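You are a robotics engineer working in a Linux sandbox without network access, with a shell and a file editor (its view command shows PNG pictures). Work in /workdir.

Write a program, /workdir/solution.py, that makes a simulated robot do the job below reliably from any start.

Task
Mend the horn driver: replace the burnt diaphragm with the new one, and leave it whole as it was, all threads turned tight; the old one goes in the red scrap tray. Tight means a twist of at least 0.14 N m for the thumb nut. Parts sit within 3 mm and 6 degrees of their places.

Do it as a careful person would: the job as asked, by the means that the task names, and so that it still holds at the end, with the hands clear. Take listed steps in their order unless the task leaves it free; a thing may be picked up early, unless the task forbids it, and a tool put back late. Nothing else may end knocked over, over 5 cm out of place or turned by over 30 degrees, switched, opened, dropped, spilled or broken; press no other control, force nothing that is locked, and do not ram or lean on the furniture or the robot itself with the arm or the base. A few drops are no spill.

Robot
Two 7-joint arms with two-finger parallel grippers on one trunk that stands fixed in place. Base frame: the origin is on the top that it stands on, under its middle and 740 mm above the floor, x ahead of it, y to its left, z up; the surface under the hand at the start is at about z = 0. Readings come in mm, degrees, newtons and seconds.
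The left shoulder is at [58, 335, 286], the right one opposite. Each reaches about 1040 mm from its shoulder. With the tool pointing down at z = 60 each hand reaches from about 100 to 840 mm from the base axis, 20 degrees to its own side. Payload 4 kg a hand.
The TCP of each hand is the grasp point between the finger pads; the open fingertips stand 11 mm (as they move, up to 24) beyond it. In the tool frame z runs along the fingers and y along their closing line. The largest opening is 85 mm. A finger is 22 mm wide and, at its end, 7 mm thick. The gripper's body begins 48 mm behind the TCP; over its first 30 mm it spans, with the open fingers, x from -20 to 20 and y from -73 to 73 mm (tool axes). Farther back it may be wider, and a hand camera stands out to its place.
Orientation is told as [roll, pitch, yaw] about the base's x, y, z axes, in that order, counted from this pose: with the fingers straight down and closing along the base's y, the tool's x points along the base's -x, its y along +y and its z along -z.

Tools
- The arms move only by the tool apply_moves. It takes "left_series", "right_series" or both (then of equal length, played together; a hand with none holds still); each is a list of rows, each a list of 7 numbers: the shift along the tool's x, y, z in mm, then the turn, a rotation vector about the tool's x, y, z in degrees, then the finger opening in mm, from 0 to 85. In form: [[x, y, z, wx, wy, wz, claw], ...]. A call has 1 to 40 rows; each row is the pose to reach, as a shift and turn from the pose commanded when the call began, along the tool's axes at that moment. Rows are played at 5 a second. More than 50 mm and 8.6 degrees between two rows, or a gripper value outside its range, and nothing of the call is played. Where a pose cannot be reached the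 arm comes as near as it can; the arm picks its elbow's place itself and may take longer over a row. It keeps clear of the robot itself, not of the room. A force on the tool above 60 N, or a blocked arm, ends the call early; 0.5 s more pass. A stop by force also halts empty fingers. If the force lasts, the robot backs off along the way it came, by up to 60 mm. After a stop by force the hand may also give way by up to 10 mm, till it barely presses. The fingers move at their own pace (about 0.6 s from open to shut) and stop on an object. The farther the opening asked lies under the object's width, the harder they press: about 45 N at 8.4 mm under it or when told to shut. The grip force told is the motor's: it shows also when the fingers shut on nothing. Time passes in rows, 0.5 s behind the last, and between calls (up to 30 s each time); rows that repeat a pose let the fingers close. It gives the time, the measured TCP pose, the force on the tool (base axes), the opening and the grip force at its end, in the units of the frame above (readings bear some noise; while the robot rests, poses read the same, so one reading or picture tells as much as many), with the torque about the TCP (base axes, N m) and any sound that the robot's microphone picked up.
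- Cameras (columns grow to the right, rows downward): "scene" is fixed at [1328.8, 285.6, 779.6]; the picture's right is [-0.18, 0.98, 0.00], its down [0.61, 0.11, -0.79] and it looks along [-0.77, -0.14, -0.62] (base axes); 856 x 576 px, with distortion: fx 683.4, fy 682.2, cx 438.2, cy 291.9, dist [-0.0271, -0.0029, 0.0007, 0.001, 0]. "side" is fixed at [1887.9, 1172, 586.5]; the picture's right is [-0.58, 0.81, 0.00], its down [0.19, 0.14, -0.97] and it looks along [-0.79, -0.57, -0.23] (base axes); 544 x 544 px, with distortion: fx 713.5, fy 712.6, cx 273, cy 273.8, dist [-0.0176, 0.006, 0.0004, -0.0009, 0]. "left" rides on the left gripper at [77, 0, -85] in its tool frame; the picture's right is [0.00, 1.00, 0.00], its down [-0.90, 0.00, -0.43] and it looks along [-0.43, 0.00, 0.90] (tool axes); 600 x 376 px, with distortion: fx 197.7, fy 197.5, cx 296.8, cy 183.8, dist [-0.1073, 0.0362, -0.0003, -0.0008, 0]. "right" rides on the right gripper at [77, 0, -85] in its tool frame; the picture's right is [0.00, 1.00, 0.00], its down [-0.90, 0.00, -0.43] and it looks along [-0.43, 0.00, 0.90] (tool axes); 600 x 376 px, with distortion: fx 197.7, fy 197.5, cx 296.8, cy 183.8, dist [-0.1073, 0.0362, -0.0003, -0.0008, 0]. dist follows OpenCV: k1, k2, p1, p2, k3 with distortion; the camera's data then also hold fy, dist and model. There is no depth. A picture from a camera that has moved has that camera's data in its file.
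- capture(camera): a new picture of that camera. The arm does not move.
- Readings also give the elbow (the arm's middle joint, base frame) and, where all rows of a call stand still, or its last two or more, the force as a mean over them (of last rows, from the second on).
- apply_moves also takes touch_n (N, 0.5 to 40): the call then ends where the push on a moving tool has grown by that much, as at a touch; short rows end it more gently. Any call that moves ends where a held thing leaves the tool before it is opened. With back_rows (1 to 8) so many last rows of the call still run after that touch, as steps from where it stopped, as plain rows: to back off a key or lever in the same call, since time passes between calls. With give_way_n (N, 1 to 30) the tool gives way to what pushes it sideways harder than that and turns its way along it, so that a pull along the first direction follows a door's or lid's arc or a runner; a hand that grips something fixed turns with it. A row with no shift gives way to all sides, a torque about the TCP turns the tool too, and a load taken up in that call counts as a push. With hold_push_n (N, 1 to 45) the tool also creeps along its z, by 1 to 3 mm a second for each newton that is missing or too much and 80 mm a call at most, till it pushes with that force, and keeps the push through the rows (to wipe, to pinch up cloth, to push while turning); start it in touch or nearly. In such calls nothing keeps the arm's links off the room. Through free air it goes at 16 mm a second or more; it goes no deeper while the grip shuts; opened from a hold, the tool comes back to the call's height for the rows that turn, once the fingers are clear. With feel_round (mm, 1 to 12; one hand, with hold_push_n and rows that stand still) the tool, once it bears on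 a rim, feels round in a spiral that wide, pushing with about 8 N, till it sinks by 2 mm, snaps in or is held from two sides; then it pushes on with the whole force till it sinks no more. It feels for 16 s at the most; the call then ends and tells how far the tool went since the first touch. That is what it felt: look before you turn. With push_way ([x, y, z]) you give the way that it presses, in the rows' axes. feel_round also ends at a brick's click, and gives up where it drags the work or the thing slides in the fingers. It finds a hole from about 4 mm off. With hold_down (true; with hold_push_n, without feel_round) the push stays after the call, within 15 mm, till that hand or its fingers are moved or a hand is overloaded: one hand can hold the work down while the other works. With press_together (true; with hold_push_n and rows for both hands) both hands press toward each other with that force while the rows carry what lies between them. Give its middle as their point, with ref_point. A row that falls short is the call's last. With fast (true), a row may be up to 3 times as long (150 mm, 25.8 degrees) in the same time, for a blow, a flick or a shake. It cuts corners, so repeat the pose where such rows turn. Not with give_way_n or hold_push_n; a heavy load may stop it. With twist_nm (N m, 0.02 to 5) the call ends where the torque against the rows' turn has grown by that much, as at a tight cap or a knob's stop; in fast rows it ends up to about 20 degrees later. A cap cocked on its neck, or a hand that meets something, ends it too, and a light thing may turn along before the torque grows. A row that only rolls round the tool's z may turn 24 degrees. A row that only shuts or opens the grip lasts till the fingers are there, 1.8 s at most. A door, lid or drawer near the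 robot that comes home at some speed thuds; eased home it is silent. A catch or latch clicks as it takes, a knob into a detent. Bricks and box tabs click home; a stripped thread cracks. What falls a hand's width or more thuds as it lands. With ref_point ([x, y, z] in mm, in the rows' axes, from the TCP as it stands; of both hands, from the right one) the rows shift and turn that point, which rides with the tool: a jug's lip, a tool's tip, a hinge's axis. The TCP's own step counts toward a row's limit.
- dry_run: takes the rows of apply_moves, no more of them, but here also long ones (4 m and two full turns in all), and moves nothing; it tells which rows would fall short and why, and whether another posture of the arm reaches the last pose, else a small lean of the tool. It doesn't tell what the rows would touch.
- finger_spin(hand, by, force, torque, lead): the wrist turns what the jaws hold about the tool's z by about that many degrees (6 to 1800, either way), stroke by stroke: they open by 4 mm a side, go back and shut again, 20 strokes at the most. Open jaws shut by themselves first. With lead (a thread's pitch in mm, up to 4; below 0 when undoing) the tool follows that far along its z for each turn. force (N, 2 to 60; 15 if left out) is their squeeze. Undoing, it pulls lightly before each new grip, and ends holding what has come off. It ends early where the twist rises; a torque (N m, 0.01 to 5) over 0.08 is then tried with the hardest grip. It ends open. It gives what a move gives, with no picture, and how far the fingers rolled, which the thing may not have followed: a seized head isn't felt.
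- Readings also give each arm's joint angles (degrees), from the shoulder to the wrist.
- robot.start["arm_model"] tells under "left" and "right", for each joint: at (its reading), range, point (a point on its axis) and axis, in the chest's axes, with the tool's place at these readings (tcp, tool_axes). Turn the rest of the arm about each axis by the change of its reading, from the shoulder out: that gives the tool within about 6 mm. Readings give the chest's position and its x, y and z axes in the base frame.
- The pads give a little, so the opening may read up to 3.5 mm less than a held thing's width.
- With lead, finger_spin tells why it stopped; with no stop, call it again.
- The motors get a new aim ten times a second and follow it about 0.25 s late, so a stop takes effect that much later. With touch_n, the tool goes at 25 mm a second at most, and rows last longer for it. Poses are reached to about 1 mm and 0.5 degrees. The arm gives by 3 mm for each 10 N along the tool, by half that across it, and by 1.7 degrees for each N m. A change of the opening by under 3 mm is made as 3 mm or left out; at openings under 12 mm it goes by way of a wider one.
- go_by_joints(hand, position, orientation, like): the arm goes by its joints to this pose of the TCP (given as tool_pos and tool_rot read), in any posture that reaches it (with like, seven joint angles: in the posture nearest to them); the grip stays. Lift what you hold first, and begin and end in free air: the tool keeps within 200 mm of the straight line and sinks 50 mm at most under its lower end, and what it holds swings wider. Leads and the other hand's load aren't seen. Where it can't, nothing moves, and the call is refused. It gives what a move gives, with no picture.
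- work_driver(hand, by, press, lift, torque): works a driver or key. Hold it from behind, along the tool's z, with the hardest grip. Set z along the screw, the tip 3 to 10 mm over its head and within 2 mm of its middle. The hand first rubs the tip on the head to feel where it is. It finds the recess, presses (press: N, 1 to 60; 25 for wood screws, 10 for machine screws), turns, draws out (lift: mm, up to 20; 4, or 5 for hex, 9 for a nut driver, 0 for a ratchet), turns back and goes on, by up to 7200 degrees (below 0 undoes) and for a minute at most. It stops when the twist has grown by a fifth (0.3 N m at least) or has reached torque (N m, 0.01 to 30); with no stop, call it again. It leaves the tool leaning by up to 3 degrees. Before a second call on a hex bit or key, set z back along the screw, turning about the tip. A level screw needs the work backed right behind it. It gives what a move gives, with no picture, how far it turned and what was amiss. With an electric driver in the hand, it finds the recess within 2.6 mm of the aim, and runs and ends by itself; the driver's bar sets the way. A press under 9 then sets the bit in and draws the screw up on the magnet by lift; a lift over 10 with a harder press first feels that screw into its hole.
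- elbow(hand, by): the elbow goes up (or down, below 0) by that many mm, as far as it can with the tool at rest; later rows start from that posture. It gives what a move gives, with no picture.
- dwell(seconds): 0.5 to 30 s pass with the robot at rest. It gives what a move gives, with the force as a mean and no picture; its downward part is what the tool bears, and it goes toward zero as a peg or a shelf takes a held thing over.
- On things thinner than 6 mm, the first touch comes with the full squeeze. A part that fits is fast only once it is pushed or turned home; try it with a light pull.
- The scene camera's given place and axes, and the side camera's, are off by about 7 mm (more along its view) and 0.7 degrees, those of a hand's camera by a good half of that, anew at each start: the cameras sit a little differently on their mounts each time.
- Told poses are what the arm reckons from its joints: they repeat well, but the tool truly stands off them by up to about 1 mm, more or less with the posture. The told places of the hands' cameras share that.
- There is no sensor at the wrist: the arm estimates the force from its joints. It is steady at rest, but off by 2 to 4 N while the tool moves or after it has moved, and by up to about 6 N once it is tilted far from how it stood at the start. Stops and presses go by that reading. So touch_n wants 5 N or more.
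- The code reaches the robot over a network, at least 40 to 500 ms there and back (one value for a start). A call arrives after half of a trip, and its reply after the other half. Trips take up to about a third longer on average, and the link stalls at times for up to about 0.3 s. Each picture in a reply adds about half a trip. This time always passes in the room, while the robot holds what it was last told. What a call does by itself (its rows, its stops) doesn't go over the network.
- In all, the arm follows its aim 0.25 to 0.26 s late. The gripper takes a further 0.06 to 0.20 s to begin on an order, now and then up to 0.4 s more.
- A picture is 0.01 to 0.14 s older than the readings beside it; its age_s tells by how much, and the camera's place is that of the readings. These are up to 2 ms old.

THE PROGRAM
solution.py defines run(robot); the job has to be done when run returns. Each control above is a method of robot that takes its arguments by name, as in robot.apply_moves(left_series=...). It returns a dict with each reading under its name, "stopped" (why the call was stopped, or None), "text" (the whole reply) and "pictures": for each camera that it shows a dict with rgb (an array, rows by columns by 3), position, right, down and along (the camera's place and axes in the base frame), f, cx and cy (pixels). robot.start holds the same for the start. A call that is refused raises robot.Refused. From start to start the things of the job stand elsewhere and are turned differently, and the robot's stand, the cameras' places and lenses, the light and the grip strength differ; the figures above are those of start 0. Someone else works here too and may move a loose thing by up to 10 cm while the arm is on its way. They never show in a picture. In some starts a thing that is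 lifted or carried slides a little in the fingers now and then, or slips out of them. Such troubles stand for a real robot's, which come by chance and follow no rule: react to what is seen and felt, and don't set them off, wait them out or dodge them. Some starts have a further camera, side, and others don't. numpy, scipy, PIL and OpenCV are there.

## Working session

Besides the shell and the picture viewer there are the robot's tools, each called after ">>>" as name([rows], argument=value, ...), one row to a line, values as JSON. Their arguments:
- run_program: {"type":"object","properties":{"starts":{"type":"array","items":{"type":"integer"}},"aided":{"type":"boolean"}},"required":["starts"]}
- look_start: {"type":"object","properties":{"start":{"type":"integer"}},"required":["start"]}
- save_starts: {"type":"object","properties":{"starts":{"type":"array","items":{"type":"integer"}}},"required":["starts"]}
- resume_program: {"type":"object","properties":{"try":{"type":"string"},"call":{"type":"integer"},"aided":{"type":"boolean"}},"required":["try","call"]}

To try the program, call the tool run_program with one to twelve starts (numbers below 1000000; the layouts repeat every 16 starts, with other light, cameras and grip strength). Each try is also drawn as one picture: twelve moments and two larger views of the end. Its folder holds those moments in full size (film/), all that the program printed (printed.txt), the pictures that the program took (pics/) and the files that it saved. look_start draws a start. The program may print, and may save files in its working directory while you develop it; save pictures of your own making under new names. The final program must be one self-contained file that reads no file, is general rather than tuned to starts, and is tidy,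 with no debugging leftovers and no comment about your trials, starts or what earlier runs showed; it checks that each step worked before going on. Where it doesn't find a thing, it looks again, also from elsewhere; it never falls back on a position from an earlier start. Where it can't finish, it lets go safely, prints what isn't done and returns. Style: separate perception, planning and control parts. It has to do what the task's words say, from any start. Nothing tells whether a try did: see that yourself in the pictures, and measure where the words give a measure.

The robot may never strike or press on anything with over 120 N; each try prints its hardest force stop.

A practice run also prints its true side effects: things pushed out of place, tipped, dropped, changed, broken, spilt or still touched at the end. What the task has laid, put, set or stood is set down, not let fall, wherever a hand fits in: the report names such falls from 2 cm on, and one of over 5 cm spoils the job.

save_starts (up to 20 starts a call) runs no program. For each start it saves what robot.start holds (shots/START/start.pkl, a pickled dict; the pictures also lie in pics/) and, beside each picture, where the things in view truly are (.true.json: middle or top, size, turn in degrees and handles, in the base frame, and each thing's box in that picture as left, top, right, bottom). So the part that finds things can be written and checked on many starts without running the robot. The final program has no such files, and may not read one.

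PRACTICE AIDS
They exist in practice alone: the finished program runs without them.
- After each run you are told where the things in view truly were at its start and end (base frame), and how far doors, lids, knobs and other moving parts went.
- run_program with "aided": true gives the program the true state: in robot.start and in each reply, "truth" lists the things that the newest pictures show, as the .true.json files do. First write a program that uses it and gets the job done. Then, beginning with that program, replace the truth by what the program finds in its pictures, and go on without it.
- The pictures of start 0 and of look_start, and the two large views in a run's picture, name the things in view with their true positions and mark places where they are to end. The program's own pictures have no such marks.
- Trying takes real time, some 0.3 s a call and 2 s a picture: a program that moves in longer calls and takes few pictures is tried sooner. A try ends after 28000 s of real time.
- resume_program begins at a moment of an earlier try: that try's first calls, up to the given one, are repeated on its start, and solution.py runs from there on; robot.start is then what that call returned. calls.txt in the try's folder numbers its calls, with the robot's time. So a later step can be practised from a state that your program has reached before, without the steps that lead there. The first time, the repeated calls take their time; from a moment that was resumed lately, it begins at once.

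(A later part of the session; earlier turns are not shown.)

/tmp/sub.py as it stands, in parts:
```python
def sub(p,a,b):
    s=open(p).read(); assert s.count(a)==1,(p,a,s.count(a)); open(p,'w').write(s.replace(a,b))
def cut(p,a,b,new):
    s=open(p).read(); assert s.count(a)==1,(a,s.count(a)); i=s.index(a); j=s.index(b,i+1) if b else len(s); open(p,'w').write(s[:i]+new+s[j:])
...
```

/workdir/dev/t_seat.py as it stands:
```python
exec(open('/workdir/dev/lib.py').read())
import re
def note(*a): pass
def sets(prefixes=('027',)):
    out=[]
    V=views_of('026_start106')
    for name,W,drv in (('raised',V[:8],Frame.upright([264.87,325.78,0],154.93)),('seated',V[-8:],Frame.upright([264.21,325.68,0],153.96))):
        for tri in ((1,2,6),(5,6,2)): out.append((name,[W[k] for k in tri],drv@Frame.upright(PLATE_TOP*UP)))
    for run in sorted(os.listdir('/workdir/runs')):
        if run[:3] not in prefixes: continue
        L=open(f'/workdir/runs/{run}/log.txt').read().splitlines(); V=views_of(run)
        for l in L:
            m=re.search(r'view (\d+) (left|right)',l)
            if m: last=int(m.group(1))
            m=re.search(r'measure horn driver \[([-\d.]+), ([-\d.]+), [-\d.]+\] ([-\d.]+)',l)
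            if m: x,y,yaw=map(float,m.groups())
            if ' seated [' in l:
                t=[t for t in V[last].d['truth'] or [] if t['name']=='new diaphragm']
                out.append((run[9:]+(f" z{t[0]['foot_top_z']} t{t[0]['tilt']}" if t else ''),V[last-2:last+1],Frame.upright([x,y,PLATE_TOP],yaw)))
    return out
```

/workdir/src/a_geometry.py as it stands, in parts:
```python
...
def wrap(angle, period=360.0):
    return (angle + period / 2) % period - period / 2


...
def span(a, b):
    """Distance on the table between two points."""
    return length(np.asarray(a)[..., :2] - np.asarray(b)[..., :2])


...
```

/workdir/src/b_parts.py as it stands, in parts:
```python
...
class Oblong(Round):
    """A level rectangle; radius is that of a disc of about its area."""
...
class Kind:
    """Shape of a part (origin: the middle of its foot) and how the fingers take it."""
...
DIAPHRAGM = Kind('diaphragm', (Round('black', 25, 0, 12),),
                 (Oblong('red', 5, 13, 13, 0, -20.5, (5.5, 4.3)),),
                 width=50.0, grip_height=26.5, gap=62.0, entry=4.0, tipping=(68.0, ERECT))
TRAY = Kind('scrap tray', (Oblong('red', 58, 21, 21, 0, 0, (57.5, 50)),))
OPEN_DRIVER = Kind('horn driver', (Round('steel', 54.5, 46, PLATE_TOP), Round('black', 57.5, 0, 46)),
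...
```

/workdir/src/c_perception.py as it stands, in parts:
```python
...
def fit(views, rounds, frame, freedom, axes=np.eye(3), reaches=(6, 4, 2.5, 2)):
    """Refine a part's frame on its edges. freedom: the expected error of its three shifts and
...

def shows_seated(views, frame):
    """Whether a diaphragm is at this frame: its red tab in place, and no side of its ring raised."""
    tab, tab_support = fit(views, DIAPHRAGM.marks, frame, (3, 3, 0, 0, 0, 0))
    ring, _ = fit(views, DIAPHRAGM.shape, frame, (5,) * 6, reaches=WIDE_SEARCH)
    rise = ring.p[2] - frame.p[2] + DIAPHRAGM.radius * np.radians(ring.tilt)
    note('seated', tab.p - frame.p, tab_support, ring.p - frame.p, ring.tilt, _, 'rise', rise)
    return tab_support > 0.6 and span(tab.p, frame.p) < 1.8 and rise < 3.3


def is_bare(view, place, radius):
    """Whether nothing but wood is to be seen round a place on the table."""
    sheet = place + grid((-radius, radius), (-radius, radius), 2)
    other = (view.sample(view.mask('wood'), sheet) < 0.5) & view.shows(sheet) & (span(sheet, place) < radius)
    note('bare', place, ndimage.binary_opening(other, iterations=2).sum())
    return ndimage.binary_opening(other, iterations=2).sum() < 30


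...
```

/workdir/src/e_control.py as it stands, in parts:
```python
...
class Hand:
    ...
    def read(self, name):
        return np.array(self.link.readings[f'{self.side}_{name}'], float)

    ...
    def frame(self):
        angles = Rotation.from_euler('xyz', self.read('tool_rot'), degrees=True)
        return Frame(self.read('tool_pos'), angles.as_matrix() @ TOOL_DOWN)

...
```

```bash
cd /workdir && cat src/e_control.py; cat dev/sub.py; cat dev/lib.py; cat dev/retest.py
```

```text
# ======================================================================================
# Control
# ======================================================================================

HOVER = 30.0  # how far above its working pose a hand comes and goes


class Link:
    """The robot and its newest readings."""

    def __init__(self, robot):
        self.robot, self.readings = robot, robot.start

    def call(self, control, **arguments):
        """Run a control; returns why it was stopped, or None."""
        try:
            self.readings = getattr(self.robot, control)(**arguments)
        except self.robot.Refused as refusal:
            raise Hindered(f'{control} was refused: {refusal}') from None
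        return self.readings['stopped']


class Hand:
    """One arm with its gripper and camera."""
    ROW_SHIFT, ROW_TURN, ROW_ROLL, TOUCH, SQUEEZE = 45.0, 8.2, 23.9, 6.0, 8.8

    def __init__(self, link, side):
        self.link, self.side = link, side
        start = link.readings
        chest = Frame(np.array(start['chest position'], float), np.array(start['chest axes'], float).T)
        self.reach = Reach(start['arm_model'][side], chest)
        self.sign = np.sign(self.reach.shoulder[1])
        self.camera = None
        self.claw = min(85.0, self.opening)
        self.load, self.hold = None, None  # the held part and its frame in the tool
        self.firm = True                   # whether the load still sits as it was taken
        self.fell_short = False

    def read(self, name):
        return np.array(self.link.readings[f'{self.side}_{name}'], float)

    @property
    def opening(self):
        return float(self.read('opening'))

    @property
    def frame(self):
        angles = Rotation.from_euler('xyz', self.read('tool_rot'), degrees=True)
        return Frame(self.read('tool_pos'), angles.as_matrix() @ TOOL_DOWN)

    @property
    def pose(self):
        frame = self.frame
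        return pose_of(frame, self.reach.middle_yaw(frame.p) - self.sign * self.read('joint angles')[6])

    @property
    def load_frame(self):
        return self.frame @ self.hold

    @property
    def strayed(self):
        """Whether the arm has drifted into a posture in which its joints run into their ends."""
        return self.fell_short or (not self.load and abs(self.read('joint angles')[2]) > 90)

    def view(self):
        picture = self.link.robot.capture(camera=self.side)['pictures'][self.side]
        if self.camera is None:
            self.camera = Camera(picture, self.frame)
        return View(picture, self.camera, self.frame, self.opening)

    def play(self, rows, **options):
        """Play rows, and check that the load is still there. Returns why it stopped, or None."""
        series = [[float(value) for value in row] for row in rows]
        stopped = self.link.call('apply_moves', **{f'{self.side}_series': series}, **options)
        if self.load and self.opening < self.load.kind.width_in(self.hold) - 5:
            part, self.load = self.load, None
            part.frame, part.lost = self.load_frame, True
            raise Trouble(f'the {part.name} slipped out of the fingers')
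        return stopped

    def follow(self, waypoints, step=ROW_SHIFT, settle=2, correct=True, **options):
        """Go straight from waypoint to waypoint; a near miss is corrected once.
        Returns why it stopped, or None."""
        poses, last = [], self.pose
        for waypoint in waypoints:
            if length(waypoint - last) > 0.05:
                poses += [*between([last, waypoint], step, self.ROW_TURN), waypoint]
            last = waypoint
        poses += [last] * settle
        base = self.frame
        for first in range(0, len(poses), 40):
            frames = [base.inverse() @ tool_frame(pose) for pose in poses[first:first + 40]]
            stopped = self.play([[*f.p, *rotvec(f.R), self.claw] for f in frames], **options)
            if stopped:
                return stopped
            base = base @ frames[-1]
            miss = max(length(self.frame.p - base.p) / 10, length(rotvec(self.frame.R.T @ base.R)) / 6)
            if 1 < miss < 2.5 and correct:
                return self.follow(poses[first + len(frames) - 1:], step, settle, False, **options)
            if miss > 1:
                self.fell_short = True
                raise Hindered(f'the {self.side} hand fell short of {np.round(base.p)}')
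        return None

    def go(self, waypoints, settle=2):
        stopped = self.follow(waypoints, settle=settle)
        if stopped:
            raise Hindered(f'the {self.side} hand was stopped on its way: {stopped}')

    def shift(self, vector, step, settle=0, **options):
        """Move by a vector (base axes) from the commanded pose. Returns why it stopped, or None."""
        count = int(np.clip(np.ceil(length(vector) / step), 1, 40 - settle))
        local = self.frame.R.T @ vector
        shares = [*np.arange(1, count + 1) / count] + [1] * settle
        return self.play([[*(local * share), 0, 0, 0, self.claw] for share in shares], **options)

    def jaws(self, opening):
        self.claw = float(np.clip(opening, 0, 85))
        self.play([[0, 0, 0, 0, 0, 0, self.claw]] * 2)

    def feels(self, width):
        """Whether the fingers have stopped at this width."""
        return abs(self.opening - width) < 2.5

    def take_on(self, part):
        """Count the part between the fingers as the load; shutting them has centred it."""
        self.load, self.hold, self.firm = part, self.frame.inverse() @ part.frame, True
        self.hold.p[1] -= self.hold(part.kind.height / 2 * UP)[1]

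    def let_go(self):
        """Open the fingers a little and rise off the part."""
        self.load = None
        self.jaws(self.opening + 11)
        self.shift(HOVER * UP, 10, settle=1)

    def raise_elbow(self):
        """Bring the elbow back up where the wrist's turns have let it wander."""
        ideal = self.reach.joints(self.pose[None])[1][0]
        if length(ideal - self.read('elbow')) > 70:
            self.link.call('elbow', hand=self.side, by=float(ideal[2] - self.read('elbow')[2] + 15))
            note('elbow', ideal, self.read('elbow'))

    def straighten(self):
        """Go by the joints to the parked pose, in the plain posture with the elbow up."""
        parked = self.reach.parked
        like = [-self.sign * bearing(parked[:3] - self.reach.shoulder), 10, 0, 80, 0, 90, 0]
        self.link.call('go_by_joints', hand=self.side, position=parked[:3].tolist(),
                       orientation=[0.0, 0.0, float(wrap(parked[3]))], like=[float(angle) for angle in like])
        self.fell_short = False
        note('straighten', self.pose, self.read('joint angles'))

    def sink_onto(self, pose, point=(0, 0, 0), within=0.8):
        """Come down to a pose, and again with a correction while a point of the tool misses its
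        place. Returns False if the tool met something on the way."""
        goal = tool_frame(pose)(point)
        if self.follow([pose], step=5, touch_n=self.TOUCH + 2):
            return False
        for _ in range(2):
            miss = (goal - self.frame(point)) * [1, 1, 0]
            note('sink', miss)
            if length(miss) < within:
                break
            rows = [self.frame.R.T @ (miss + z * UP) for z in (4, 8, 8, 4, 0, 0, 0)]
            self.play([[*row, 0, 0, 0, self.claw] for row in rows])
        return True

    def touch_down(self, height, early):
        """Go down until the tool bears on something, which is expected at this height of the TCP
        or up to early mm above it."""
        if self.pose[2] > height + early + 2:
            self.shift((height + early - self.pose[2]) * UP, 5, touch_n=self.TOUCH + 2)
        for _ in range(3):
            before = self.pose[2]
            stopped = self.shift((height - 6 - before) * UP, 1.6, settle=1, touch_n=self.TOUCH)
            note('touch', stopped, self.pose[2] - height, self.read('force'))
            if not stopped or self.pose[2] < height + 1.5 or before - self.pose[2] < 1:
                return

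    def feel_for_hole(self):
        self.play([[0, 0, 0, 0, 0, 0, self.claw]] * 3, hold_push_n=8, feel_round=3)

    def comes_free(self):
        """Pull lightly and see whether the tool rises; a part that holds is left as it was."""
        height, pull = self.frame.p[2], 6.5
        stopped = self.shift(pull * UP, 1.3, settle=1, touch_n=self.TOUCH)
        rise = self.frame.p[2] - height
        note('pull', stopped, rise, self.read('force'))
        if not stopped and rise > pull / 2:
            return True
        self.shift(-(rise if stopped else pull) * UP, 3, settle=1)
        return False

    def roll(self, angle, rate=ROW_ROLL, **options):
        """Turn the tool about its axis (above 0: clockwise from above). Returns why it stopped."""
        steps = np.linspace(0, angle, int(np.ceil(abs(angle) / rate)) + 1)[1:]
        return self.play([[0, 0, 0, 0, 0, step, self.claw] for step in steps], **options)

    def spin(self, angle, torque):
        """Turn the gripped nut clockwise until it holds a torque; the fingers end open.
        Returns whether it held."""
        stopped = self.link.call('finger_spin', hand=self.side, by=float(angle), force=20,
                                 torque=float(torque), lead=PITCH)
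        self.claw = self.opening
        return 'twist' in (stopped or '')

    def regrip(self, angle, rise, kind):
        """Open a little, roll back by an angle, follow the thread by rise and shut again."""
        wide, opening = kind.width + 9, kind.width - self.SQUEEZE
        steps = np.linspace(0, angle, int(np.ceil(abs(angle) / self.ROW_ROLL)) + 1)
        rows = [[0, 0, 0, 0, 0, step, wide] for step in steps]
        self.claw = opening
        return self.play(rows + [[0, 0, -rise, 0, 0, angle, claw] for claw in (wide, opening)])


class Arms:
    """Both hands, moved one at a time along planned routes."""
    SURVEY = {'right': ((330, -60, -10), (540, -80, -90), (580, -330, -90), (620, -330, -270), (350, -420, -180)),
              'left': ((300, 620, -90), (440, 380, -180), (560, 170, -270), (300, 130, -300))}

    def __init__(self, robot):
        link = Link(robot)
        self.hands = [Hand(link, 'right'), Hand(link, 'left')]
        self.planner, self.busy = None, None

    def survey_poses(self, hand):
        return [tool_pose((x, y, TRAVEL_HEIGHT), yaw) for x, y, yaw in self.SURVEY[hand.side]]

    def holder(self, part):
        return next((hand for hand in self.hands if hand.load is part), None)

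    def move(self, hand, pose):
        for other in sorted(self.hands, key=lambda other: other is hand):
            if other is not hand or hand.strayed:
                self.park(other)
        self.busy = hand
        hand.go(self.planner.route(hand, pose))

    def park(self, hand):
        """Take a hand out of the way, and set the arm's posture right there."""
        parked = hand.reach.parked
        if span(hand.pose, parked) > 30:
            with suppress(Hindered):
                hand.go(self.planner.route(hand, parked))
                hand.raise_elbow()
        if hand.strayed or span(hand.pose, parked) > 30:
            hand.shift((TRAVEL_HEIGHT - hand.pose[2]) * UP, 30, settle=1)
            if hand.pose[2] < TRAVEL_HEIGHT - 40:
                raise Trouble(f'the {hand.side} hand cannot get out of the way')
            hand.straighten()

    def withdraw(self):
        """Get the busy hand off whatever it was at; it keeps its load only if that comes along."""
        hand = self.busy
        if hand is None or hand.pose[2] > 150:
            return
        if hand.load and hand.shift(HOVER * UP, 5, touch_n=12):
            hand.load.frame, hand.load = hand.load_frame, None
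        if not hand.load:
            hand.jaws(max(hand.claw, hand.opening + 9))
            hand.shift(HOVER * UP, 10, settle=1)
def sub(p,a,b):
    s=open(p).read(); assert s.count(a)==1,(p,a,s.count(a)); open(p,'w').write(s.replace(a,b))
def cut(p,a,b,new):
    s=open(p).read(); assert s.count(a)==1,(a,s.count(a)); i=s.index(a); j=s.index(b,i+1) if b else len(s); open(p,'w').write(s[:i]+new+s[j:])
G='/workdir/src/a_geometry.py'; B='/workdir/src/b_parts.py'; P='/workdir/src/c_perception.py'; D='/workdir/src/d_planning.py'; C='/workdir/src/e_control.py'; J='/workdir/src/f_job.py'
import sys,time,pickle; sys.path.insert(0,'/workdir/dev')
from data import *
import os
exec(''.join(open(f'/workdir/src/{n}.py').read() for n in ('a_geometry','b_parts','c_perception','d_planning','e_control','f_job','z_dev') if os.path.exists(f'/workdir/src/{n}.py')))
ECHO=True
def build(d):
    cams={s:Camera(d['views']['start_'+s]['pic'],Frame(d['views']['start_'+s]['p'],d['views']['start_'+s]['R'])) for s in ('left','right')}
    V={k:View(v['pic'],cams[v['side']],Frame(v['p'],v['R']),85) for k,v in d['views'].items()}
    S=[k for k in V if k[-1].isdigit() or k.startswith('start')]
    for s in cams: cams[s].learn_wood([V[k] for k in S if s in k])
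    return cams,V,S
def draw(view, rounds, frame, scale=4, half=60, centre=None, reach=2.5):
    c=view.project(frame([0,0,10]) if centre is None else centre).astype(int)
    im=cv2.resize(np.uint8(view.rgb)[...,::-1],None,fx=scale,fy=scale,interpolation=cv2.INTER_CUBIC)
    for one,pts,t,o in outline(rounds,frame.inverse()(view.eye.p)):
        if len(pts):
          for p,s in zip(view.project(frame(pts)),view.shows(frame(pts))):
            if s: cv2.circle(im,tuple(np.int32((p+.5)*scale)),1,(0,255,0),-1)
    im=cv2.copyMakeBorder(im,*[half*scale]*4,cv2.BORDER_CONSTANT)
    c=np.clip(c,0,[599,375])
    return im[c[1]*scale:(c[1]+2*half)*scale,c[0]*scale:(c[0]+2*half)*scale]
def sheet(ims,cols,name='/tmp/a.png'):
    ims=list(ims)
    while len(ims)%cols: ims.append(ims[0]*0)
    cv2.imwrite(name,np.vstack([np.hstack(ims[i:i+cols]) for i in range(0,len(ims),cols)]))
def views_of(run):
    out=[]
    for d in pickle.load(open(f'/workdir/runs/{run}/views.pkl','rb')):
        pic=dict(d['pic']); pic['rgb']=cv2.imdecode(pic['rgb'],1); tool=Frame(d['p'],d['R'])
        cam=Camera(pic,tool); cam.mount=Frame(*d['mount']); cam.wood=d['wood']; cam.calibrated=d['calibrated']
        v=View(pic,cam,tool,d['opening']); v.d=d; v.side=d['side']; v.hold=d['hold'] and Frame(*d['hold']); v.load=d['load']; out.append(v)
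    for v in out:
        if v.camera.wood is None: v.camera.wood=next((w.camera.wood for w in out if w.side==v.side and w.camera.wood is not None),None)
    return out

def _nut_yaw(hand, nut):
    r = hand.link.robot.capture(camera=hand.side); _N[0] += 1
    ts = [t for t in r.get('truth') or [] if t['name'] == 'thumb nut' and span(t['centre'], nut.frame.p) < 8]
    return ts[0]['yaw'] if ts else None
_leave = Repair.leave
def _retest_leave(self):
    try:
        for nut in self.sight.nuts:
            if not nut.seated: continue
            hand, low, high = self.handling.turner(nut)
            self.handling.grasp_seated_nut(hand, nut, high)
            a = _nut_yaw(hand, nut); y0 = hand.pose[3]
            held = hand.spin(60, 0.15)
            b = _nut_yaw(hand, nut)
            note('RETEST', nut.name, a, b, held, y0 - hand.pose[3]); print('retest', a, b, held)
            hand.let_go()
    except Exception: note(_tb.format_exc())
    _leave(self)
Repair.leave = _retest_leave
```

```bash
cd /workdir && sed -n 1,330p src/f_job.py
```

```text
# ======================================================================================
# The job: looking
# ======================================================================================

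class Sight:
    """Takes the cameras where they are needed and keeps the parts' frames up to date."""

    SOUGHT = ((closed_driver([True] * 3), 0.0), (TRAY, TRAY_FLOOR), (DIAPHRAGM, HOLDER_TOP))
    CALIBRATION_VIEWS = ((45, 130, 100), (45, 35, 100), (45, 35, 0), (45, 35, -100), (0, 35, -100))

    def __init__(self, arms):
        self.arms = arms
        self.driver = Part('horn driver', OPEN_DRIVER)
        self.tray = Part('scrap tray', TRAY)
        self.new = Part('new diaphragm', DIAPHRAGM)
        self.old = Part('burnt diaphragm', DIAPHRAGM, seated=True)
        self.cover = Part('cover', COVER, seat=Frame.upright(PLATE_TOP * UP), seated=True)
        self.nuts = [Part(f'thumb nut {k + 1}', NUT, seat=Frame.upright(stud + FLANGE_TOP * UP), seated=True)
                     for k, stud in enumerate(STUDS)]
        self.parts = [self.driver, self.tray, self.new, self.old, self.cover, *self.nuts]
        self.false_leads = []
        self.table = self._survey()
        for part, sought in zip(self.parts, self.SOUGHT):
            places = self.table.candidates(*sought)
            if not places:
                raise Trouble(f'the {part.name} is not to be seen')
            part.frame, part.leads = Frame.upright(places[0]), places[1:]
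            note('survey', part.name, places)
        self._place_driver(self.driver.frame, 0)
        self.planner = arms.planner = Planner(self.table, arms.hands, self.parts)
        self.planner.chart(self.driver, self.tray, self.new)

    def _survey(self):
        """Look over the whole table from high up, with one hand after the other; and again from
        between those poses if a thing doesn't show."""
        right, left = self.arms.hands
        views = []

        def visit(hand, poses):
            for pose in poses:
                hand.go([pose])
                views.append(hand.view())

        for hand in (right, left):
            views.append(hand.view())
            hand.go([raised(hand.pose, TRAVEL_HEIGHT - hand.pose[2])], settle=0)
        tours = {hand: np.array(self.arms.survey_poses(hand)) for hand in (right, left)}
        visit(left, tours[left][:1])
        visit(right, tours[right])
        visit(left, tours[left][1:])
        for hand in (right, left):
            hand.camera.learn_wood([view for view in views if view.camera is hand.camera])
        table = Table(views)
        if not all(table.candidates(*sought) for sought in self.SOUGHT):
            for hand in (left, right):
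                visit(hand, ((tours[hand][1:] + tours[hand][:-1]) / 2)[::-1])
            right.go([right.reach.parked])
            table = Table(views)
        for place in table.candidates(*self.SOUGHT[0])[:1]:
            poses = [left.reach.camera_over(*overlook) for overlook in table.overlooks(place)]
            visit(left, [pose for pose in poses if pose is not None])
        return Table(views)

    def _follow_lead(self, part):
        """Take the next place where the survey saw its like for a part's. False if there is none."""
        if not part.leads:
            return False
        part.frame, part.leads, part.lost = Frame.upright(part.leads[0]), part.leads[1:], False
        self._place_driver(self.driver.frame)
        self.planner.chart(part)
        return True

    def _place_driver(self, frame, key=None):
        """Note the driver's frame and, if given, the key: the yaw of its red dot in that frame."""
        self.driver.frame = frame
        if key is not None:
            self.old.seat = self.new.seat = Frame.upright(PLATE_TOP * UP, key)
        for part in self.parts:
            if part.seated:
                risen = PITCH * min(part.turned, THREAD_TURN) / 360
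                part.frame = frame @ part.seat @ Frame.upright(risen * UP)

    def note_seated(self, part, seated=True):
        part.seated = seated
        self._place_driver(self.driver.frame)

    def floor_at(self, point):
        """The height of what a loose thing rests on at this place; None where that is not known."""
        if span(point, self.driver.frame.p) < OPEN_DRIVER.radius + 5 or self.table.at(self.table.heights, point) > 0:
            return None
        return None if self.table.at(self.table.mat, point) else 0.0

    def look(self, hand, point, back, height, yaw):
        """A view of a point, past the hand's load; the load's place in the fingers is checked too."""
        self.arms.move(hand, self.planner.viewpoint(hand, point, back, height, yaw))
        view = hand.view()
        if not hand.load:
            return view
        hand.hold, hand.firm = in_fingers(view, hand.load.kind, hand.hold)
        return view.past(hand.load.kind.rounds, hand.load_frame)

    def calibrate(self, hand, part, kind):
        """Find the camera's true place on the hand by looking at one thing from several sides.
        Returns the thing's frame."""
        near, floor = part.frame, part.frame.p[2]
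        middle_yaw = hand.reach.middle_yaw(near.p)
        side = 1 if hand.pose[3] > middle_yaw else -1
        views, frames = [], []
        for back, above, turned in self.CALIBRATION_VIEWS:
            view = self.look(hand, near.p, back, floor + max(kind.height, 30) + above, middle_yaw + side * turned)
            view = self._past_twins(view, part)
            frame = measure(view, kind, near, 25 if views else 130, need_marks=not views)
            if frame is not None:
                near = Frame.upright([*frame.p[:2], floor], frame.yaw)
                views.append(view)
                frames.append(frame)
            elif not views and turned <= 0:
                break
        if not views:
            part.lost = not self._follow_lead(part) and part is not self.driver
            raise Trouble(f'the {part.name} is not where it was')
        part.frame, part.leads = Frame.upright(near.p, part.frame.yaw), ()
        frame = calibrate(hand.camera, views, kind.shape, frames, floor) if len(views) > 3 else None
        if frame is None:
            raise Trouble(f'the views of the {part.name} do not agree')
        return Frame.upright([*frame.p[:2], floor], frame.yaw)

    def see_driver(self, hand, yaw):
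        """Measure the driver from close by. Returns the view."""
        kind = closed_driver([nut.seated for nut in self.nuts]) if self.cover.seated else OPEN_DRIVER
        if not hand.camera.calibrated:
            self._note_driver(self.calibrate(hand, self.driver, kind))
        load = hand.load.kind if hand.load else None
        back, height = {None: (45, 120), NUT: (45, 138), DIAPHRAGM: (60, 120), COVER: (95, 150)}[load]
        misses = 0
        for _ in range(5):
            before = self.driver.frame
            view = self.look(hand, before.p, back, height + 60 * misses, yaw + 40 * misses)
            frame = measure(view, kind, before, 20) or measure(view, kind, before, 130)
            if frame is not None:
                self._note_driver(frame)
                if misses == 0 and span(frame.p, before.p) < 20:
                    return view
            misses = misses + 1 if frame is None else 0
        raise Trouble('the horn driver cannot be made out')

    def _note_driver(self, frame):
        """Keep the studs' numbers: the closed driver looks the same after a third of a turn."""
        key = 120 * np.round(wrap(frame.yaw - self.driver.frame.yaw) / 120)
        self._place_driver(frame @ Frame.upright([0, 0, 0], -key), None if self.cover.seated else key)

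    def sits_home(self, hand, diaphragm):
        """Look at a diaphragm in the driver from above and from two sides."""
        yaw, views = hand.pose[3], [self.see_driver(hand, hand.pose[3])]
        for turned in (0, np.copysign(90, hand.reach.middle_yaw(diaphragm.frame.p) - yaw)):
            views.append(self.look(hand, diaphragm.frame.p, 0, 120, yaw + turned))
        return shows_seated(views, diaphragm.frame)

    def see_tray(self, hand, yaw):
        """Measure the tray. Returns the view."""
        for higher in (0, 0, 60, 120):
            before = self.tray.frame
            view = self.look(hand, before.p, 70, 135 + higher, yaw)
            frame = measure_tray(view, before.p, 130)
            if frame is not None:
                off_mat = hand.camera.calibrated and frame.p[2] < TRAY_FLOOR - 0.7 * MAT_TOP
                self.tray.frame = Frame.upright([*frame.p[:2], TRAY_FLOOR - MAT_TOP * off_mat], frame.yaw)
                self.tray.leads = ()
                if span(frame.p, before.p) < 30:
                    return view
        self._follow_lead(self.tray)
        raise Trouble('the scrap tray cannot be made out')

    def _past_twins(self, view, part):
        """The view without the other things that look like this one."""
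        for other in self.parts:
            if other.kind is part.kind and other is not part and not other.lost:
                view = view.past(other.kind.rounds, other.frame)
        return view

    def _spot(self, view, part, reach):
        """Move a part's frame to where it shows within reach. Returns how far, or None if it doesn't."""
        centre, _, top = self.planner.bulk(part)
        near = np.array([*centre[:2], top - part.kind.height])
        place, score = spot(self._past_twins(view, part), part.kind, near, reach)
        note('spot', part.name, place, score)
        if score < 0.25:
            return None
        part.frame = Frame(part.frame.p + place - near, part.frame.R)
        return span(place, near)

    def _calibrate_for(self, hand, part):
        """Calibrate a hand's camera on this part, or on a surer one if it is small or has fallen."""
        if part.kind is NUT or part.found_anew:
            part = min((self.driver, self.new), key=lambda sure: span(sure.frame.p, hand.reach.shoulder))
        if part is self.driver or part.seated:
            self.see_driver(hand, hand.reach.middle_yaw(part.frame.p))
        else:
            part.frame = self.calibrate(hand, part, part.kind)

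    def _recognise(self, views, part):
        """The frame of a loose part as it shows in two close views; None if it is not that part."""
        centre, _, top = self.planner.bulk(part)
        if part.kind is NUT:
            return recognise_nut(views, np.array([*centre[:2], top - 6]), self.floor_at)
        frame = recognise_disc(views, part.kind, part.frame, self.floor_at)
        if frame is None or part.kind is COVER:
            return frame
        face_up = frame @ DIAPHRAGM.resting(INVERTED) if frame.tilt > 135 else frame
        if is_burnt(views[0], face_up) != (part is self.old):
            return None
        return face_up if part is self.old else frame

    def locate(self, hand, part, yaw):
        """Measure a part just before it is taken. Returns False if it has to be looked at anew."""
        if part.seated:
            self.see_driver(hand, yaw)
            return True
        if not hand.camera.calibrated:
            self._calibrate_for(hand, part)
        for turned in (0, 60, -60):
            centre, _, top = self.planner.bulk(part)
            top = max(top, 2 * part.kind.radius * part.found_anew)
            view = self.look(hand, centre, 50, top + 75, yaw + turned)
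            moved = self._spot(view, part, 15)
            if moved is None or moved > 12:
                moved = self._spot(view, part, 130)
            if moved is None:
                continue
            if moved > 30:
                return False
            closer = self.look(hand, self.planner.bulk(part)[0], 0, top + 48, yaw + turned)
            frame = self._recognise([view, closer], part)
            if frame is not None:
                from_afar = top > part.frame(part.kind.corners)[:, 2].max() + 20
                part.frame, part.found_anew, part.leads = frame, False, ()
                if part is self.cover:
                    self.note_seated(part, length(frame.p - self.driver.frame(part.seat.p)) < 3)
                return not from_afar
        self.false_leads += [part.frame.p] * part.found_anew
        part.lost = not self._follow_lead(part)
        raise Trouble(f'the {part.name} is not where it was')

    def _lookouts(self, place):
        """Hands and poses to search from: first round a place, then over the whole table."""
        hands = sorted(self.arms.hands, key=lambda hand: hand.reach.strain(place))
        for height, turned in ((200, 0), (230, 100), (230, -100)):
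            with suppress(Trouble):
                yield hands[0], self.planner.viewpoint(hands[0], place, 60, height,
                                                       hands[0].reach.middle_yaw(place) + turned)
        for hand in hands:
            for pose in self.arms.survey_poses(hand):
                yield hand, pose

    def search(self, part):
        """Look for a lost part until two views agree on it: on the table, the mat or the driver."""
        cells, feet, scores = self.table.cells, (0.0, TRAY_FLOOR, PLATE_TOP), []
        likely = (self.table.extent & (self.planner.heights < 70)) * (1 - 0.0005 * span(cells, part.frame.p))
        for place in self.false_leads:
            likely = likely * (span(cells, place) > 1.5 * part.kind.radius)
        likely = np.array([likely, likely * self.table.mat, likely * (span(cells, self.driver.frame.p) < 60)])
        for hand, pose in self._lookouts(part.frame.p * [1, 1, 0]):
            hand.claw = 85.0
            self.arms.move(hand, pose)
            view = self._past_twins(hand.view(), part)
            scores.append([self.table.likeness(view, part.kind, foot) for foot in feet])
            agreed = ndimage.gaussian_filter(np.sort(scores, 0)[-2:][0] * likely, (0, 0.7, 0.7))
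            note('search', part.name, agreed.max((1, 2)), [cells.reshape(-1, 3)[a.argmax()][:2] for a in agreed])
            if len(scores) > 1 and agreed.max() > 0.3:
                level, *cell = np.unravel_index(np.argmax(agreed), agreed.shape)
                part.frame = Frame.upright(cells[tuple(cell)] + feet[level] * UP, part.frame.yaw)
                part.lost, part.found_anew = False, True
                return
        self.false_leads = []
        raise Trouble(f'the {part.name} is nowhere to be seen')


# ======================================================================================
# The job: handling
# ======================================================================================

class Handling:
    """Takes, carries, sets down, fits and screws the parts."""
    TIGHT_TWIST = (0.18, 0.24)  # N m; the lower one where the fingers slip at the higher

    def __init__(self, arms, sight):
        self.arms, self.sight, self.planner = arms, sight, sight.planner

    def grasp(self, hand, part, pose):
        """Come down over a part and shut the fingers on it."""
        width = part.kind.width_in(tool_frame(pose).inverse() @ part.frame)
        hand.claw = gap = part.kind.gap + width - part.kind.width
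        self.arms.move(hand, raised(pose, HOVER))
        if not hand.sink_onto(pose):
            raise Trouble(f'the fingers met something on their way down to the {part.name}')
        hand.jaws(width - Hand.SQUEEZE)
        note('grasp', part.name, hand.opening, hand.read('grasp_force'))
        if not hand.feels(width):
            hand.jaws(gap)
            raise Trouble(f'the fingers missed the {part.name}')

    def lift(self, hand, part):
        """Lift the part that the fingers are shut on."""
        part.seated = False
        hand.take_on(part)
        if hand.shift(HOVER * UP, 8, settle=1, touch_n=15):
            raise Trouble(f'the {part.name} is caught')

    def fetch(self, part, goal):
        """Bring a part into a hand that can put it at its goal, by way of the table if need be.
        Returns that hand, or None if the goal was any free spot and the part now stands on one."""
        fussy, seen_by = True, None
        for _ in range(18):
            hand = self.arms.holder(part)
            if hand is None:
                if part.lost:
                    self.sight.search(part)
                hand, pose, direct = self.planner.next_move(part, goal, self.arms.busy, fussy)
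                if hand is not seen_by:
                    hand.claw = part.kind.gap
                    yaw = hand.reach.middle_yaw(part.frame.p) if pose is None else pose[3]
                    seen_by = hand if self.sight.locate(hand, part, yaw) else None
                    continue
                if pose is None:
                    raise Trouble(f'no hand can take the {part.name} from where it is')
                self.grasp(hand, part, pose)
                self.lift(hand, part)
                if direct:
                    return hand
            elif hand.firm and goal.targets and self.planner.serves(hand, goal):
```

```bash
cd /workdir && sed -n 330,620p src/f_job.py
```

```text
            elif hand.firm and goal.targets and self.planner.serves(hand, goal):
                return hand
            self.put_aside(hand, goal)
            if not goal.targets:
                return None
            fussy, seen_by = False, None
        raise Trouble(f'the {part.name} cannot be got hold of')

    def put_aside(self, hand, goal):
        """Set the load down on a free spot of the table within reach of the goal's hand."""
        part = hand.load
        for stops in self.planner.stopovers(part, {hand, goal.hand}, goal.near):
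            pose = self.planner.put_pose(hand, stops) if stops else None
            if pose is not None:
                break
        else:
            raise Trouble(f'there is no free spot on the table for the {part.name}')
        place = (tool_frame(pose) @ hand.hold).p * [1, 1, 0]
        stops = [stop for stop in stops if span(stop.p, place) < 45]
        if length(pose[4:]) < 35:
            view = self.sight.look(hand, place, 45 + part.kind.radius, 110, pose[3])
            if not is_bare(view, place, part.kind.radius + 20):
                self.planner.block(place, part.kind.radius + 20)
                raise Trouble(f'the spot chosen for the {part.name} is taken')
        self.set_down(hand, stops)

    def set_down(self, hand, targets):
        """Lower the load onto one of the targets until it rests, and let go."""
        part, pose = hand.load, self.planner.put_pose(hand, targets)
        if pose is None:
            raise Trouble(f'the {part.name} cannot be set down there')
        self.arms.move(hand, raised(pose, HOVER))
        hand.touch_down(pose[2], early=12)
        note('down', part.name, hand.pose[2] - pose[2], hand.read('force'))
        if hand.pose[2] > pose[2] + 12:
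            self.planner.block(pose[:3], part.kind.radius + 20)
            raise Trouble(f'something lies under the {part.name}')
        resting = tool_frame(pose) @ hand.hold
        part.frame = Frame(np.array([*hand.load_frame.p[:2], resting.p[2]]), resting.R)
        if part.kind.tipping and abs(resting.tilt - part.kind.tipping[0]) < 10:
            part.frame = (Frame.upright(part.frame(part.kind.middle) * [1, 1, 0], bearing(resting.R[:, 2]))
                          @ part.kind.resting(part.kind.tipping[1]))
        hand.let_go()

    def fit(self, hand, yaw=None):
        """Put the load into its seat on the driver, with the tool at this yaw if it is a nut."""
        part = hand.load

        def seat_pose():
            seat = self.sight.driver.frame @ part.seat
            if yaw is None:
                return hand.reach.pose(seat @ hand.hold.inverse())
            offset = tool_axes(tool_pose(seat.p, yaw)) @ hand.hold.p
            return tool_pose([*(seat.p - offset)[:2], THREAD_START - offset[2]], yaw)

        self.sight.see_driver(hand, seat_pose()[3])
        if not hand.firm:
            raise Trouble(f'the {part.name} has shifted in the fingers')
        pose = seat_pose()
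        self.arms.move(hand, raised(pose, HOVER))
        hand.sink_onto(raised(pose, part.kind.entry + 5), hand.hold.p, within=0.4)
        hand.touch_down(pose[2], early=part.kind.entry + 5)
        note('fit', part.name, hand.pose[:3] - pose[:3], hand.read('force'))
        if hand.pose[2] > pose[2] + 2:
            hand.feel_for_hole()
            note('felt', part.name, hand.pose[:3] - pose[:3], hand.read('force'))
            hand.touch_down(pose[2], early=part.kind.entry + 5)
        if hand.pose[2] > pose[2] + 2.5:
            hand.firm = False
            raise Trouble(f'the {part.name} does not sink into its seat')

    def turner(self, nut):
        """The hand to turn a nut with, and the yaws between which it does."""
        options = [(hand, *self.planner.sector(hand, nut)) for hand in self.arms.hands]
        hand, low, high, merit = max(options, key=lambda option: option[3] + 8 * (option[0] is self.arms.busy))
        note('turner', nut.name, [(o[0].side, *np.round(o[1:]).tolist()) for o in options])
        if not np.isfinite(merit):
            raise Trouble(f'no hand can turn {nut.name}')
        return hand, low, high

    def grasp_seated_nut(self, hand, nut, yaw):
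        hand.claw = NUT.gap
        if not shows_nut(self.sight.see_driver(hand, yaw), nut.frame):
            nut.seated, nut.lost = False, True
            raise Trouble(f'{nut.name} is not on its stud')
        self.grasp(hand, nut, tool_pose(nut.frame(NUT.grip_height * UP), yaw))

    def regrip(self, hand, nut, angle):
        height = FLANGE_TOP + NUT.grip_height + PITCH * np.clip(nut.turned, 0, THREAD_TURN) / 360
        hand.regrip(angle, height - hand.pose[2], NUT)
        if not hand.feels(NUT.width):
            raise Trouble(f'the fingers lost {nut.name}')

    def unscrew(self, nut):
        """Turn a nut off its stud, stroke by stroke, and lift it. Returns the hand."""
        hand, low, high = self.turner(nut)
        self.grasp_seated_nut(hand, nut, low)
        while nut.turned < 2 * THREAD_TURN:
            hand.roll(low - high)
            nut.turned += high - low
            note('undo', nut.turned, hand.pose, hand.read('force'), hand.read('wrist_torque'))
            if nut.turned > 0.95 * THREAD_TURN and hand.comes_free():
                nut.frame = Frame.upright(hand.frame(NUT.grip_height * UP))
                self.lift(hand, nut)
                return hand
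            self.regrip(hand, nut, high - low)
        nut.turned = THREAD_TURN / 2
        raise Trouble(f'{nut.name} does not come off')

    def start_nut(self, hand, nut, low, high):
        """Put the held nut on its stud and turn it until the thread has caught."""
        self.fit(hand, high)
        hand.roll(high - low, hold_push_n=Hand.TOUCH)
        note('started', hand.pose, hand.read('force'), hand.read('wrist_torque'))
        if hand.comes_free():
            raise Trouble(f'the thread of {nut.name} has not caught')
        hand.load, nut.turned = None, THREAD_TURN - (high - low)
        self.sight.note_seated(nut)
        self.regrip(hand, nut, low - high)

    def tighten(self, hand, nut, low, high):
        """Run a gripped nut down, and turn it home until it holds the twist twice in a row."""
        held, resists = 0, False
        while held < 2 and nut.turned > -THREAD_TURN / 2:
            start = hand.pose[3]
            if resists or nut.turned < start - low + 120:
                resists = hand.spin(start - low, np.interp(nut.turned, (-600, -300), self.TIGHT_TWIST))
                held = (held + 1 if start - hand.pose[3] < 20 else 1) * resists
            else:
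                resists = bool(hand.roll(start - low, twist_nm=0.4))
            nut.turned -= start - hand.pose[3]
            note('tighten', nut.turned, start - hand.pose[3], resists, held, hand.pose[:4])
            if held < 2:
                self.regrip(hand, nut, hand.pose[3] - high)
        hand.let_go()
        if held < 2 or nut.turned > THREAD_TURN / 4:
            nut.turned = nut.turned if held else THREAD_TURN
            self.unscrew(nut)
            raise Trouble(f'{nut.name} did not run down its thread')
        nut.turned = 0.0


# ======================================================================================
# The job: its steps
# ======================================================================================

class Repair:
    """The steps of the repair. Each can be begun again from whatever state it was left in."""
    TRIES = 8

    def __init__(self, arms):
        self.arms, self.sight = arms, Sight(arms)
        self.handling = Handling(arms, self.sight)
        self.planner = self.sight.planner

    def steps(self):
        sight = self.sight
        return ([('measure the driver', self.meet_driver, sight.driver)]
                + [(f'take off {part.name}', self.take_off, part) for part in (*sight.nuts, sight.cover)]
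                + [('put the burnt diaphragm in the tray', self.scrap, sight.old)]
                + [(f'fit the {part.name}', self.put_on, part) for part in (sight.new, sight.cover)]
                + [(f'screw on {nut.name}', self.screw_on, nut) for nut in sight.nuts]
                + [('check the thumb nuts', self.check_nuts, sight.nuts),
                   ('check the tray', self.scrap, sight.old)])

    def worker(self):
        """The hand that is best placed for work at the driver."""
        return max(self.arms.hands, key=lambda hand: np.nan_to_num(
            [self.planner.sector(hand, nut)[2] for nut in self.sight.nuts], neginf=-50).sum())

    def meet_driver(self, driver):
        hand = self.worker()
        self.sight.see_driver(hand, hand.reach.middle_yaw(driver.frame.p))
        self.planner.keep_spot(self.sight.old, self.arms.hands, driver.frame.p)
        self.planner.keep_spot(self.sight.cover, [self.worker()], driver.frame.p)

    def take_off(self, part):
        driver = self.sight.driver
        if part.lost:
            self.sight.search(part)
        if part.seated and part.kind is NUT:
            self.handling.unscrew(part).raise_elbow()
        if self.arms.holder(part) or span(part.frame.p, driver.frame.p) < driver.kind.radius + part.kind.radius + 25:
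            hand = self.arms.holder(part) or self.worker()
            self.handling.fetch(part, Goal(hand, driver.frame.p))

    def scrap(self, part):
        tray = self.sight.tray
        hand = min(self.arms.hands, key=lambda hand: span(tray.frame.p, hand.reach.shoulder))

        def in_tray():
            return tuple(tray.frame @ Frame.upright([0, 0, 0], yaw) for yaw in range(0, 360, 15))

        if part.lost or self.arms.holder(part) or span(part.frame.p, tray.frame.p) > 46:
            hand = self.handling.fetch(part, Goal(hand, part.frame.p, in_tray()))
            pose = self.planner.put_pose(hand, in_tray())
            self.sight.see_tray(hand, hand.pose[3] if pose is None else pose[3])
            self.handling.set_down(hand, in_tray())
        view = self.sight.see_tray(hand, hand.reach.middle_yaw(tray.frame.p))
        place, score = spot(view, DIAPHRAGM, tray.frame.p, 45)
        note('in tray', place - tray.frame.p, score)
        if score < 0.4:
            part.lost = True
            raise Trouble('the burnt diaphragm does not show in the tray')
        part.frame = Frame.upright(place)

    def put_on(self, part):
        driver = self.sight.driver
        if not part.seated:
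            hand = self.handling.fetch(part, Goal(self.worker(), driver.frame.p, (driver.frame @ part.seat,), True))
            self.handling.fit(hand)
            self.sight.note_seated(part)
            hand.let_go()
        hand = self.arms.busy
        try:
            if part.kind is COVER:
                self.sight.see_driver(hand, hand.pose[3])
            elif not self.sight.sits_home(hand, part):
                raise Trouble(f'the {part.name} does not sit in its place')
        except Trouble:
            part.seated = False
            raise

    def screw_on(self, nut):
        hand, low, high = self.handling.turner(nut)
        if nut.seated:
            self.handling.grasp_seated_nut(hand, nut, high)
        else:
            seat = self.sight.driver.frame @ nut.seat
            targets = tuple(seat @ Frame.upright([0, 0, 0], yaw) for yaw in range(0, 360, 45))
            self.handling.fetch(nut, Goal(hand, seat.p, targets, True))
            self.handling.start_nut(hand, nut, low, high)
        self.handling.tighten(hand, nut, low, high)
        hand.raise_elbow()

    def check_nuts(self, nuts):
        hand = self.arms.busy
        view = self.sight.see_driver(hand, hand.pose[3])
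        for nut in nuts:
            if not shows_nut(view, nut.frame):
                nut.seated, nut.lost = False, True
                self.screw_on(nut)

    def attempt(self, step, part):
        """Do a step, and begin it again after a trouble."""
        for left in reversed(range(self.TRIES)):
            try:
                return step(part)
            except Exception as trouble:
                note('TROUBLE', str(trouble), '' if isinstance(trouble, Trouble) else 'BUG ' + _tb.format_exc())
                if not left:
                    raise
                print(f'{trouble}; trying again')
                with suppress(Trouble):
                    self.arms.withdraw()

    def leave(self):
        """Set down whatever is still held and take the hands away."""
        for hand in self.arms.hands:
            for _ in range(3):
                with suppress(Exception):
                    if hand.load:
                        self.handling.put_aside(hand, Goal(hand, hand.pose[:3]))
        for hand in self.arms.hands:
            with suppress(Exception):
                self.arms.park(hand)


def run(robot):
    try:
        repair = Repair(Arms(robot))
    except Exception as trouble:
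        print(f'Nothing is done: {trouble}.')
        return
    steps = repair.steps()
    try:
        while steps:
            note('STEP', steps[0][0])
            repair.attempt(*steps[0][1:])
            steps.pop(0)
        print('The horn driver is mended.')
    except Exception as trouble:
        print(f'Stopped, as {trouble}. Not done: {"; ".join(step[0] for step in steps)}.')
        with suppress(Trouble):
            repair.arms.withdraw()
    repair.leave()
```

```bash
cd /workdir && python3 - <<'EOF'
exec(open('/workdir/dev/sub.py').read())
cut(P,"def shows_seated(views, frame):","def is_bare(",'''def shows_seated(views, frame):
    """Whether a diaphragm is at this frame and no higher, by its two tabs as several views show them."""
    seen, support = fit(views, DIAPHRAGM.marks + (BRASS_TAB,), frame, (3, 3, 3, 5, 0, 3), frame.R)
    note('seated', seen.p - frame.p, seen.tilt, wrap(seen.yaw - frame.yaw), support)
    return (support > 0.6 and span(seen.p, frame.p) < 2 and seen.p[2] < frame.p[2] + 2
            and abs(wrap(seen.yaw - frame.yaw)) < 5.5)


''')
sub(B,"TRAY = Kind('scrap tray'","BRASS_TAB = Oblong('stud', 7, 13, 13, 0, 20.8, (3.2, 3.6))\nTRAY = Kind('scrap tray'")
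EOF
cat > /tmp/t1.py <<'EOF'
exec(open('/workdir/dev/t_seat.py').read())
def note(*a): print('    ',*[np.round(x,2) if not isinstance(x,str) else x for x in a])
for name,V,f in sets():
    print(name, shows_seated(V,f))
EOF
python3 /tmp/t1.py
```

```text
     seated [-1.25 -0.47  3.46] 3.28 0.2 1.0
raised False
     seated [-1.4  -0.35  3.62] 3.15 0.23 1.0
raised False
     seated [ 0.43  0.68 -0.01] 0.01 -0.41 1.0
seated True
     seated [0.42 0.73 0.02] 0.08 -0.4 0.97
seated True
     seated [-0.58 -0.66  0.86] 0.65 -0.68 0.97
103 z[52.0, 65.0] t0 True
     seated [-0.71  0.45  0.2 ] 0.54 -3.81 1.0
106 z[52.0, 65.0] t0 True
     seated [-0.18  0.24  0.89] 0.09 -0.09 1.0
108 z[52.0, 65.0] t0 True
     seated [ 0.44 -0.66  0.65] 1.27 -0.12 0.75
109 z[52.0, 65.0] t0 True
     seated [ 0.47 -0.21  0.65] 0.16 -0.04 0.99
110 z[52.0, 65.0] t0 True
     seated [0.2  0.13 0.67] 0.01 0.64 0.99
110 z[52.0, 65.0] t0 True
     seated [-1.06 -0.37  1.14] 0.63 -0.11 0.92
111 z[52.0, 65.0] t0 True
     seated [0.18 0.39 0.86] 1.16 -0.99 0.94
112 z[52.0, 65.0] t0 True
     seated [0.76 0.56 0.6 ] 0.03 0.12 0.99
113 z[52.0, 65.0] t0 True
```

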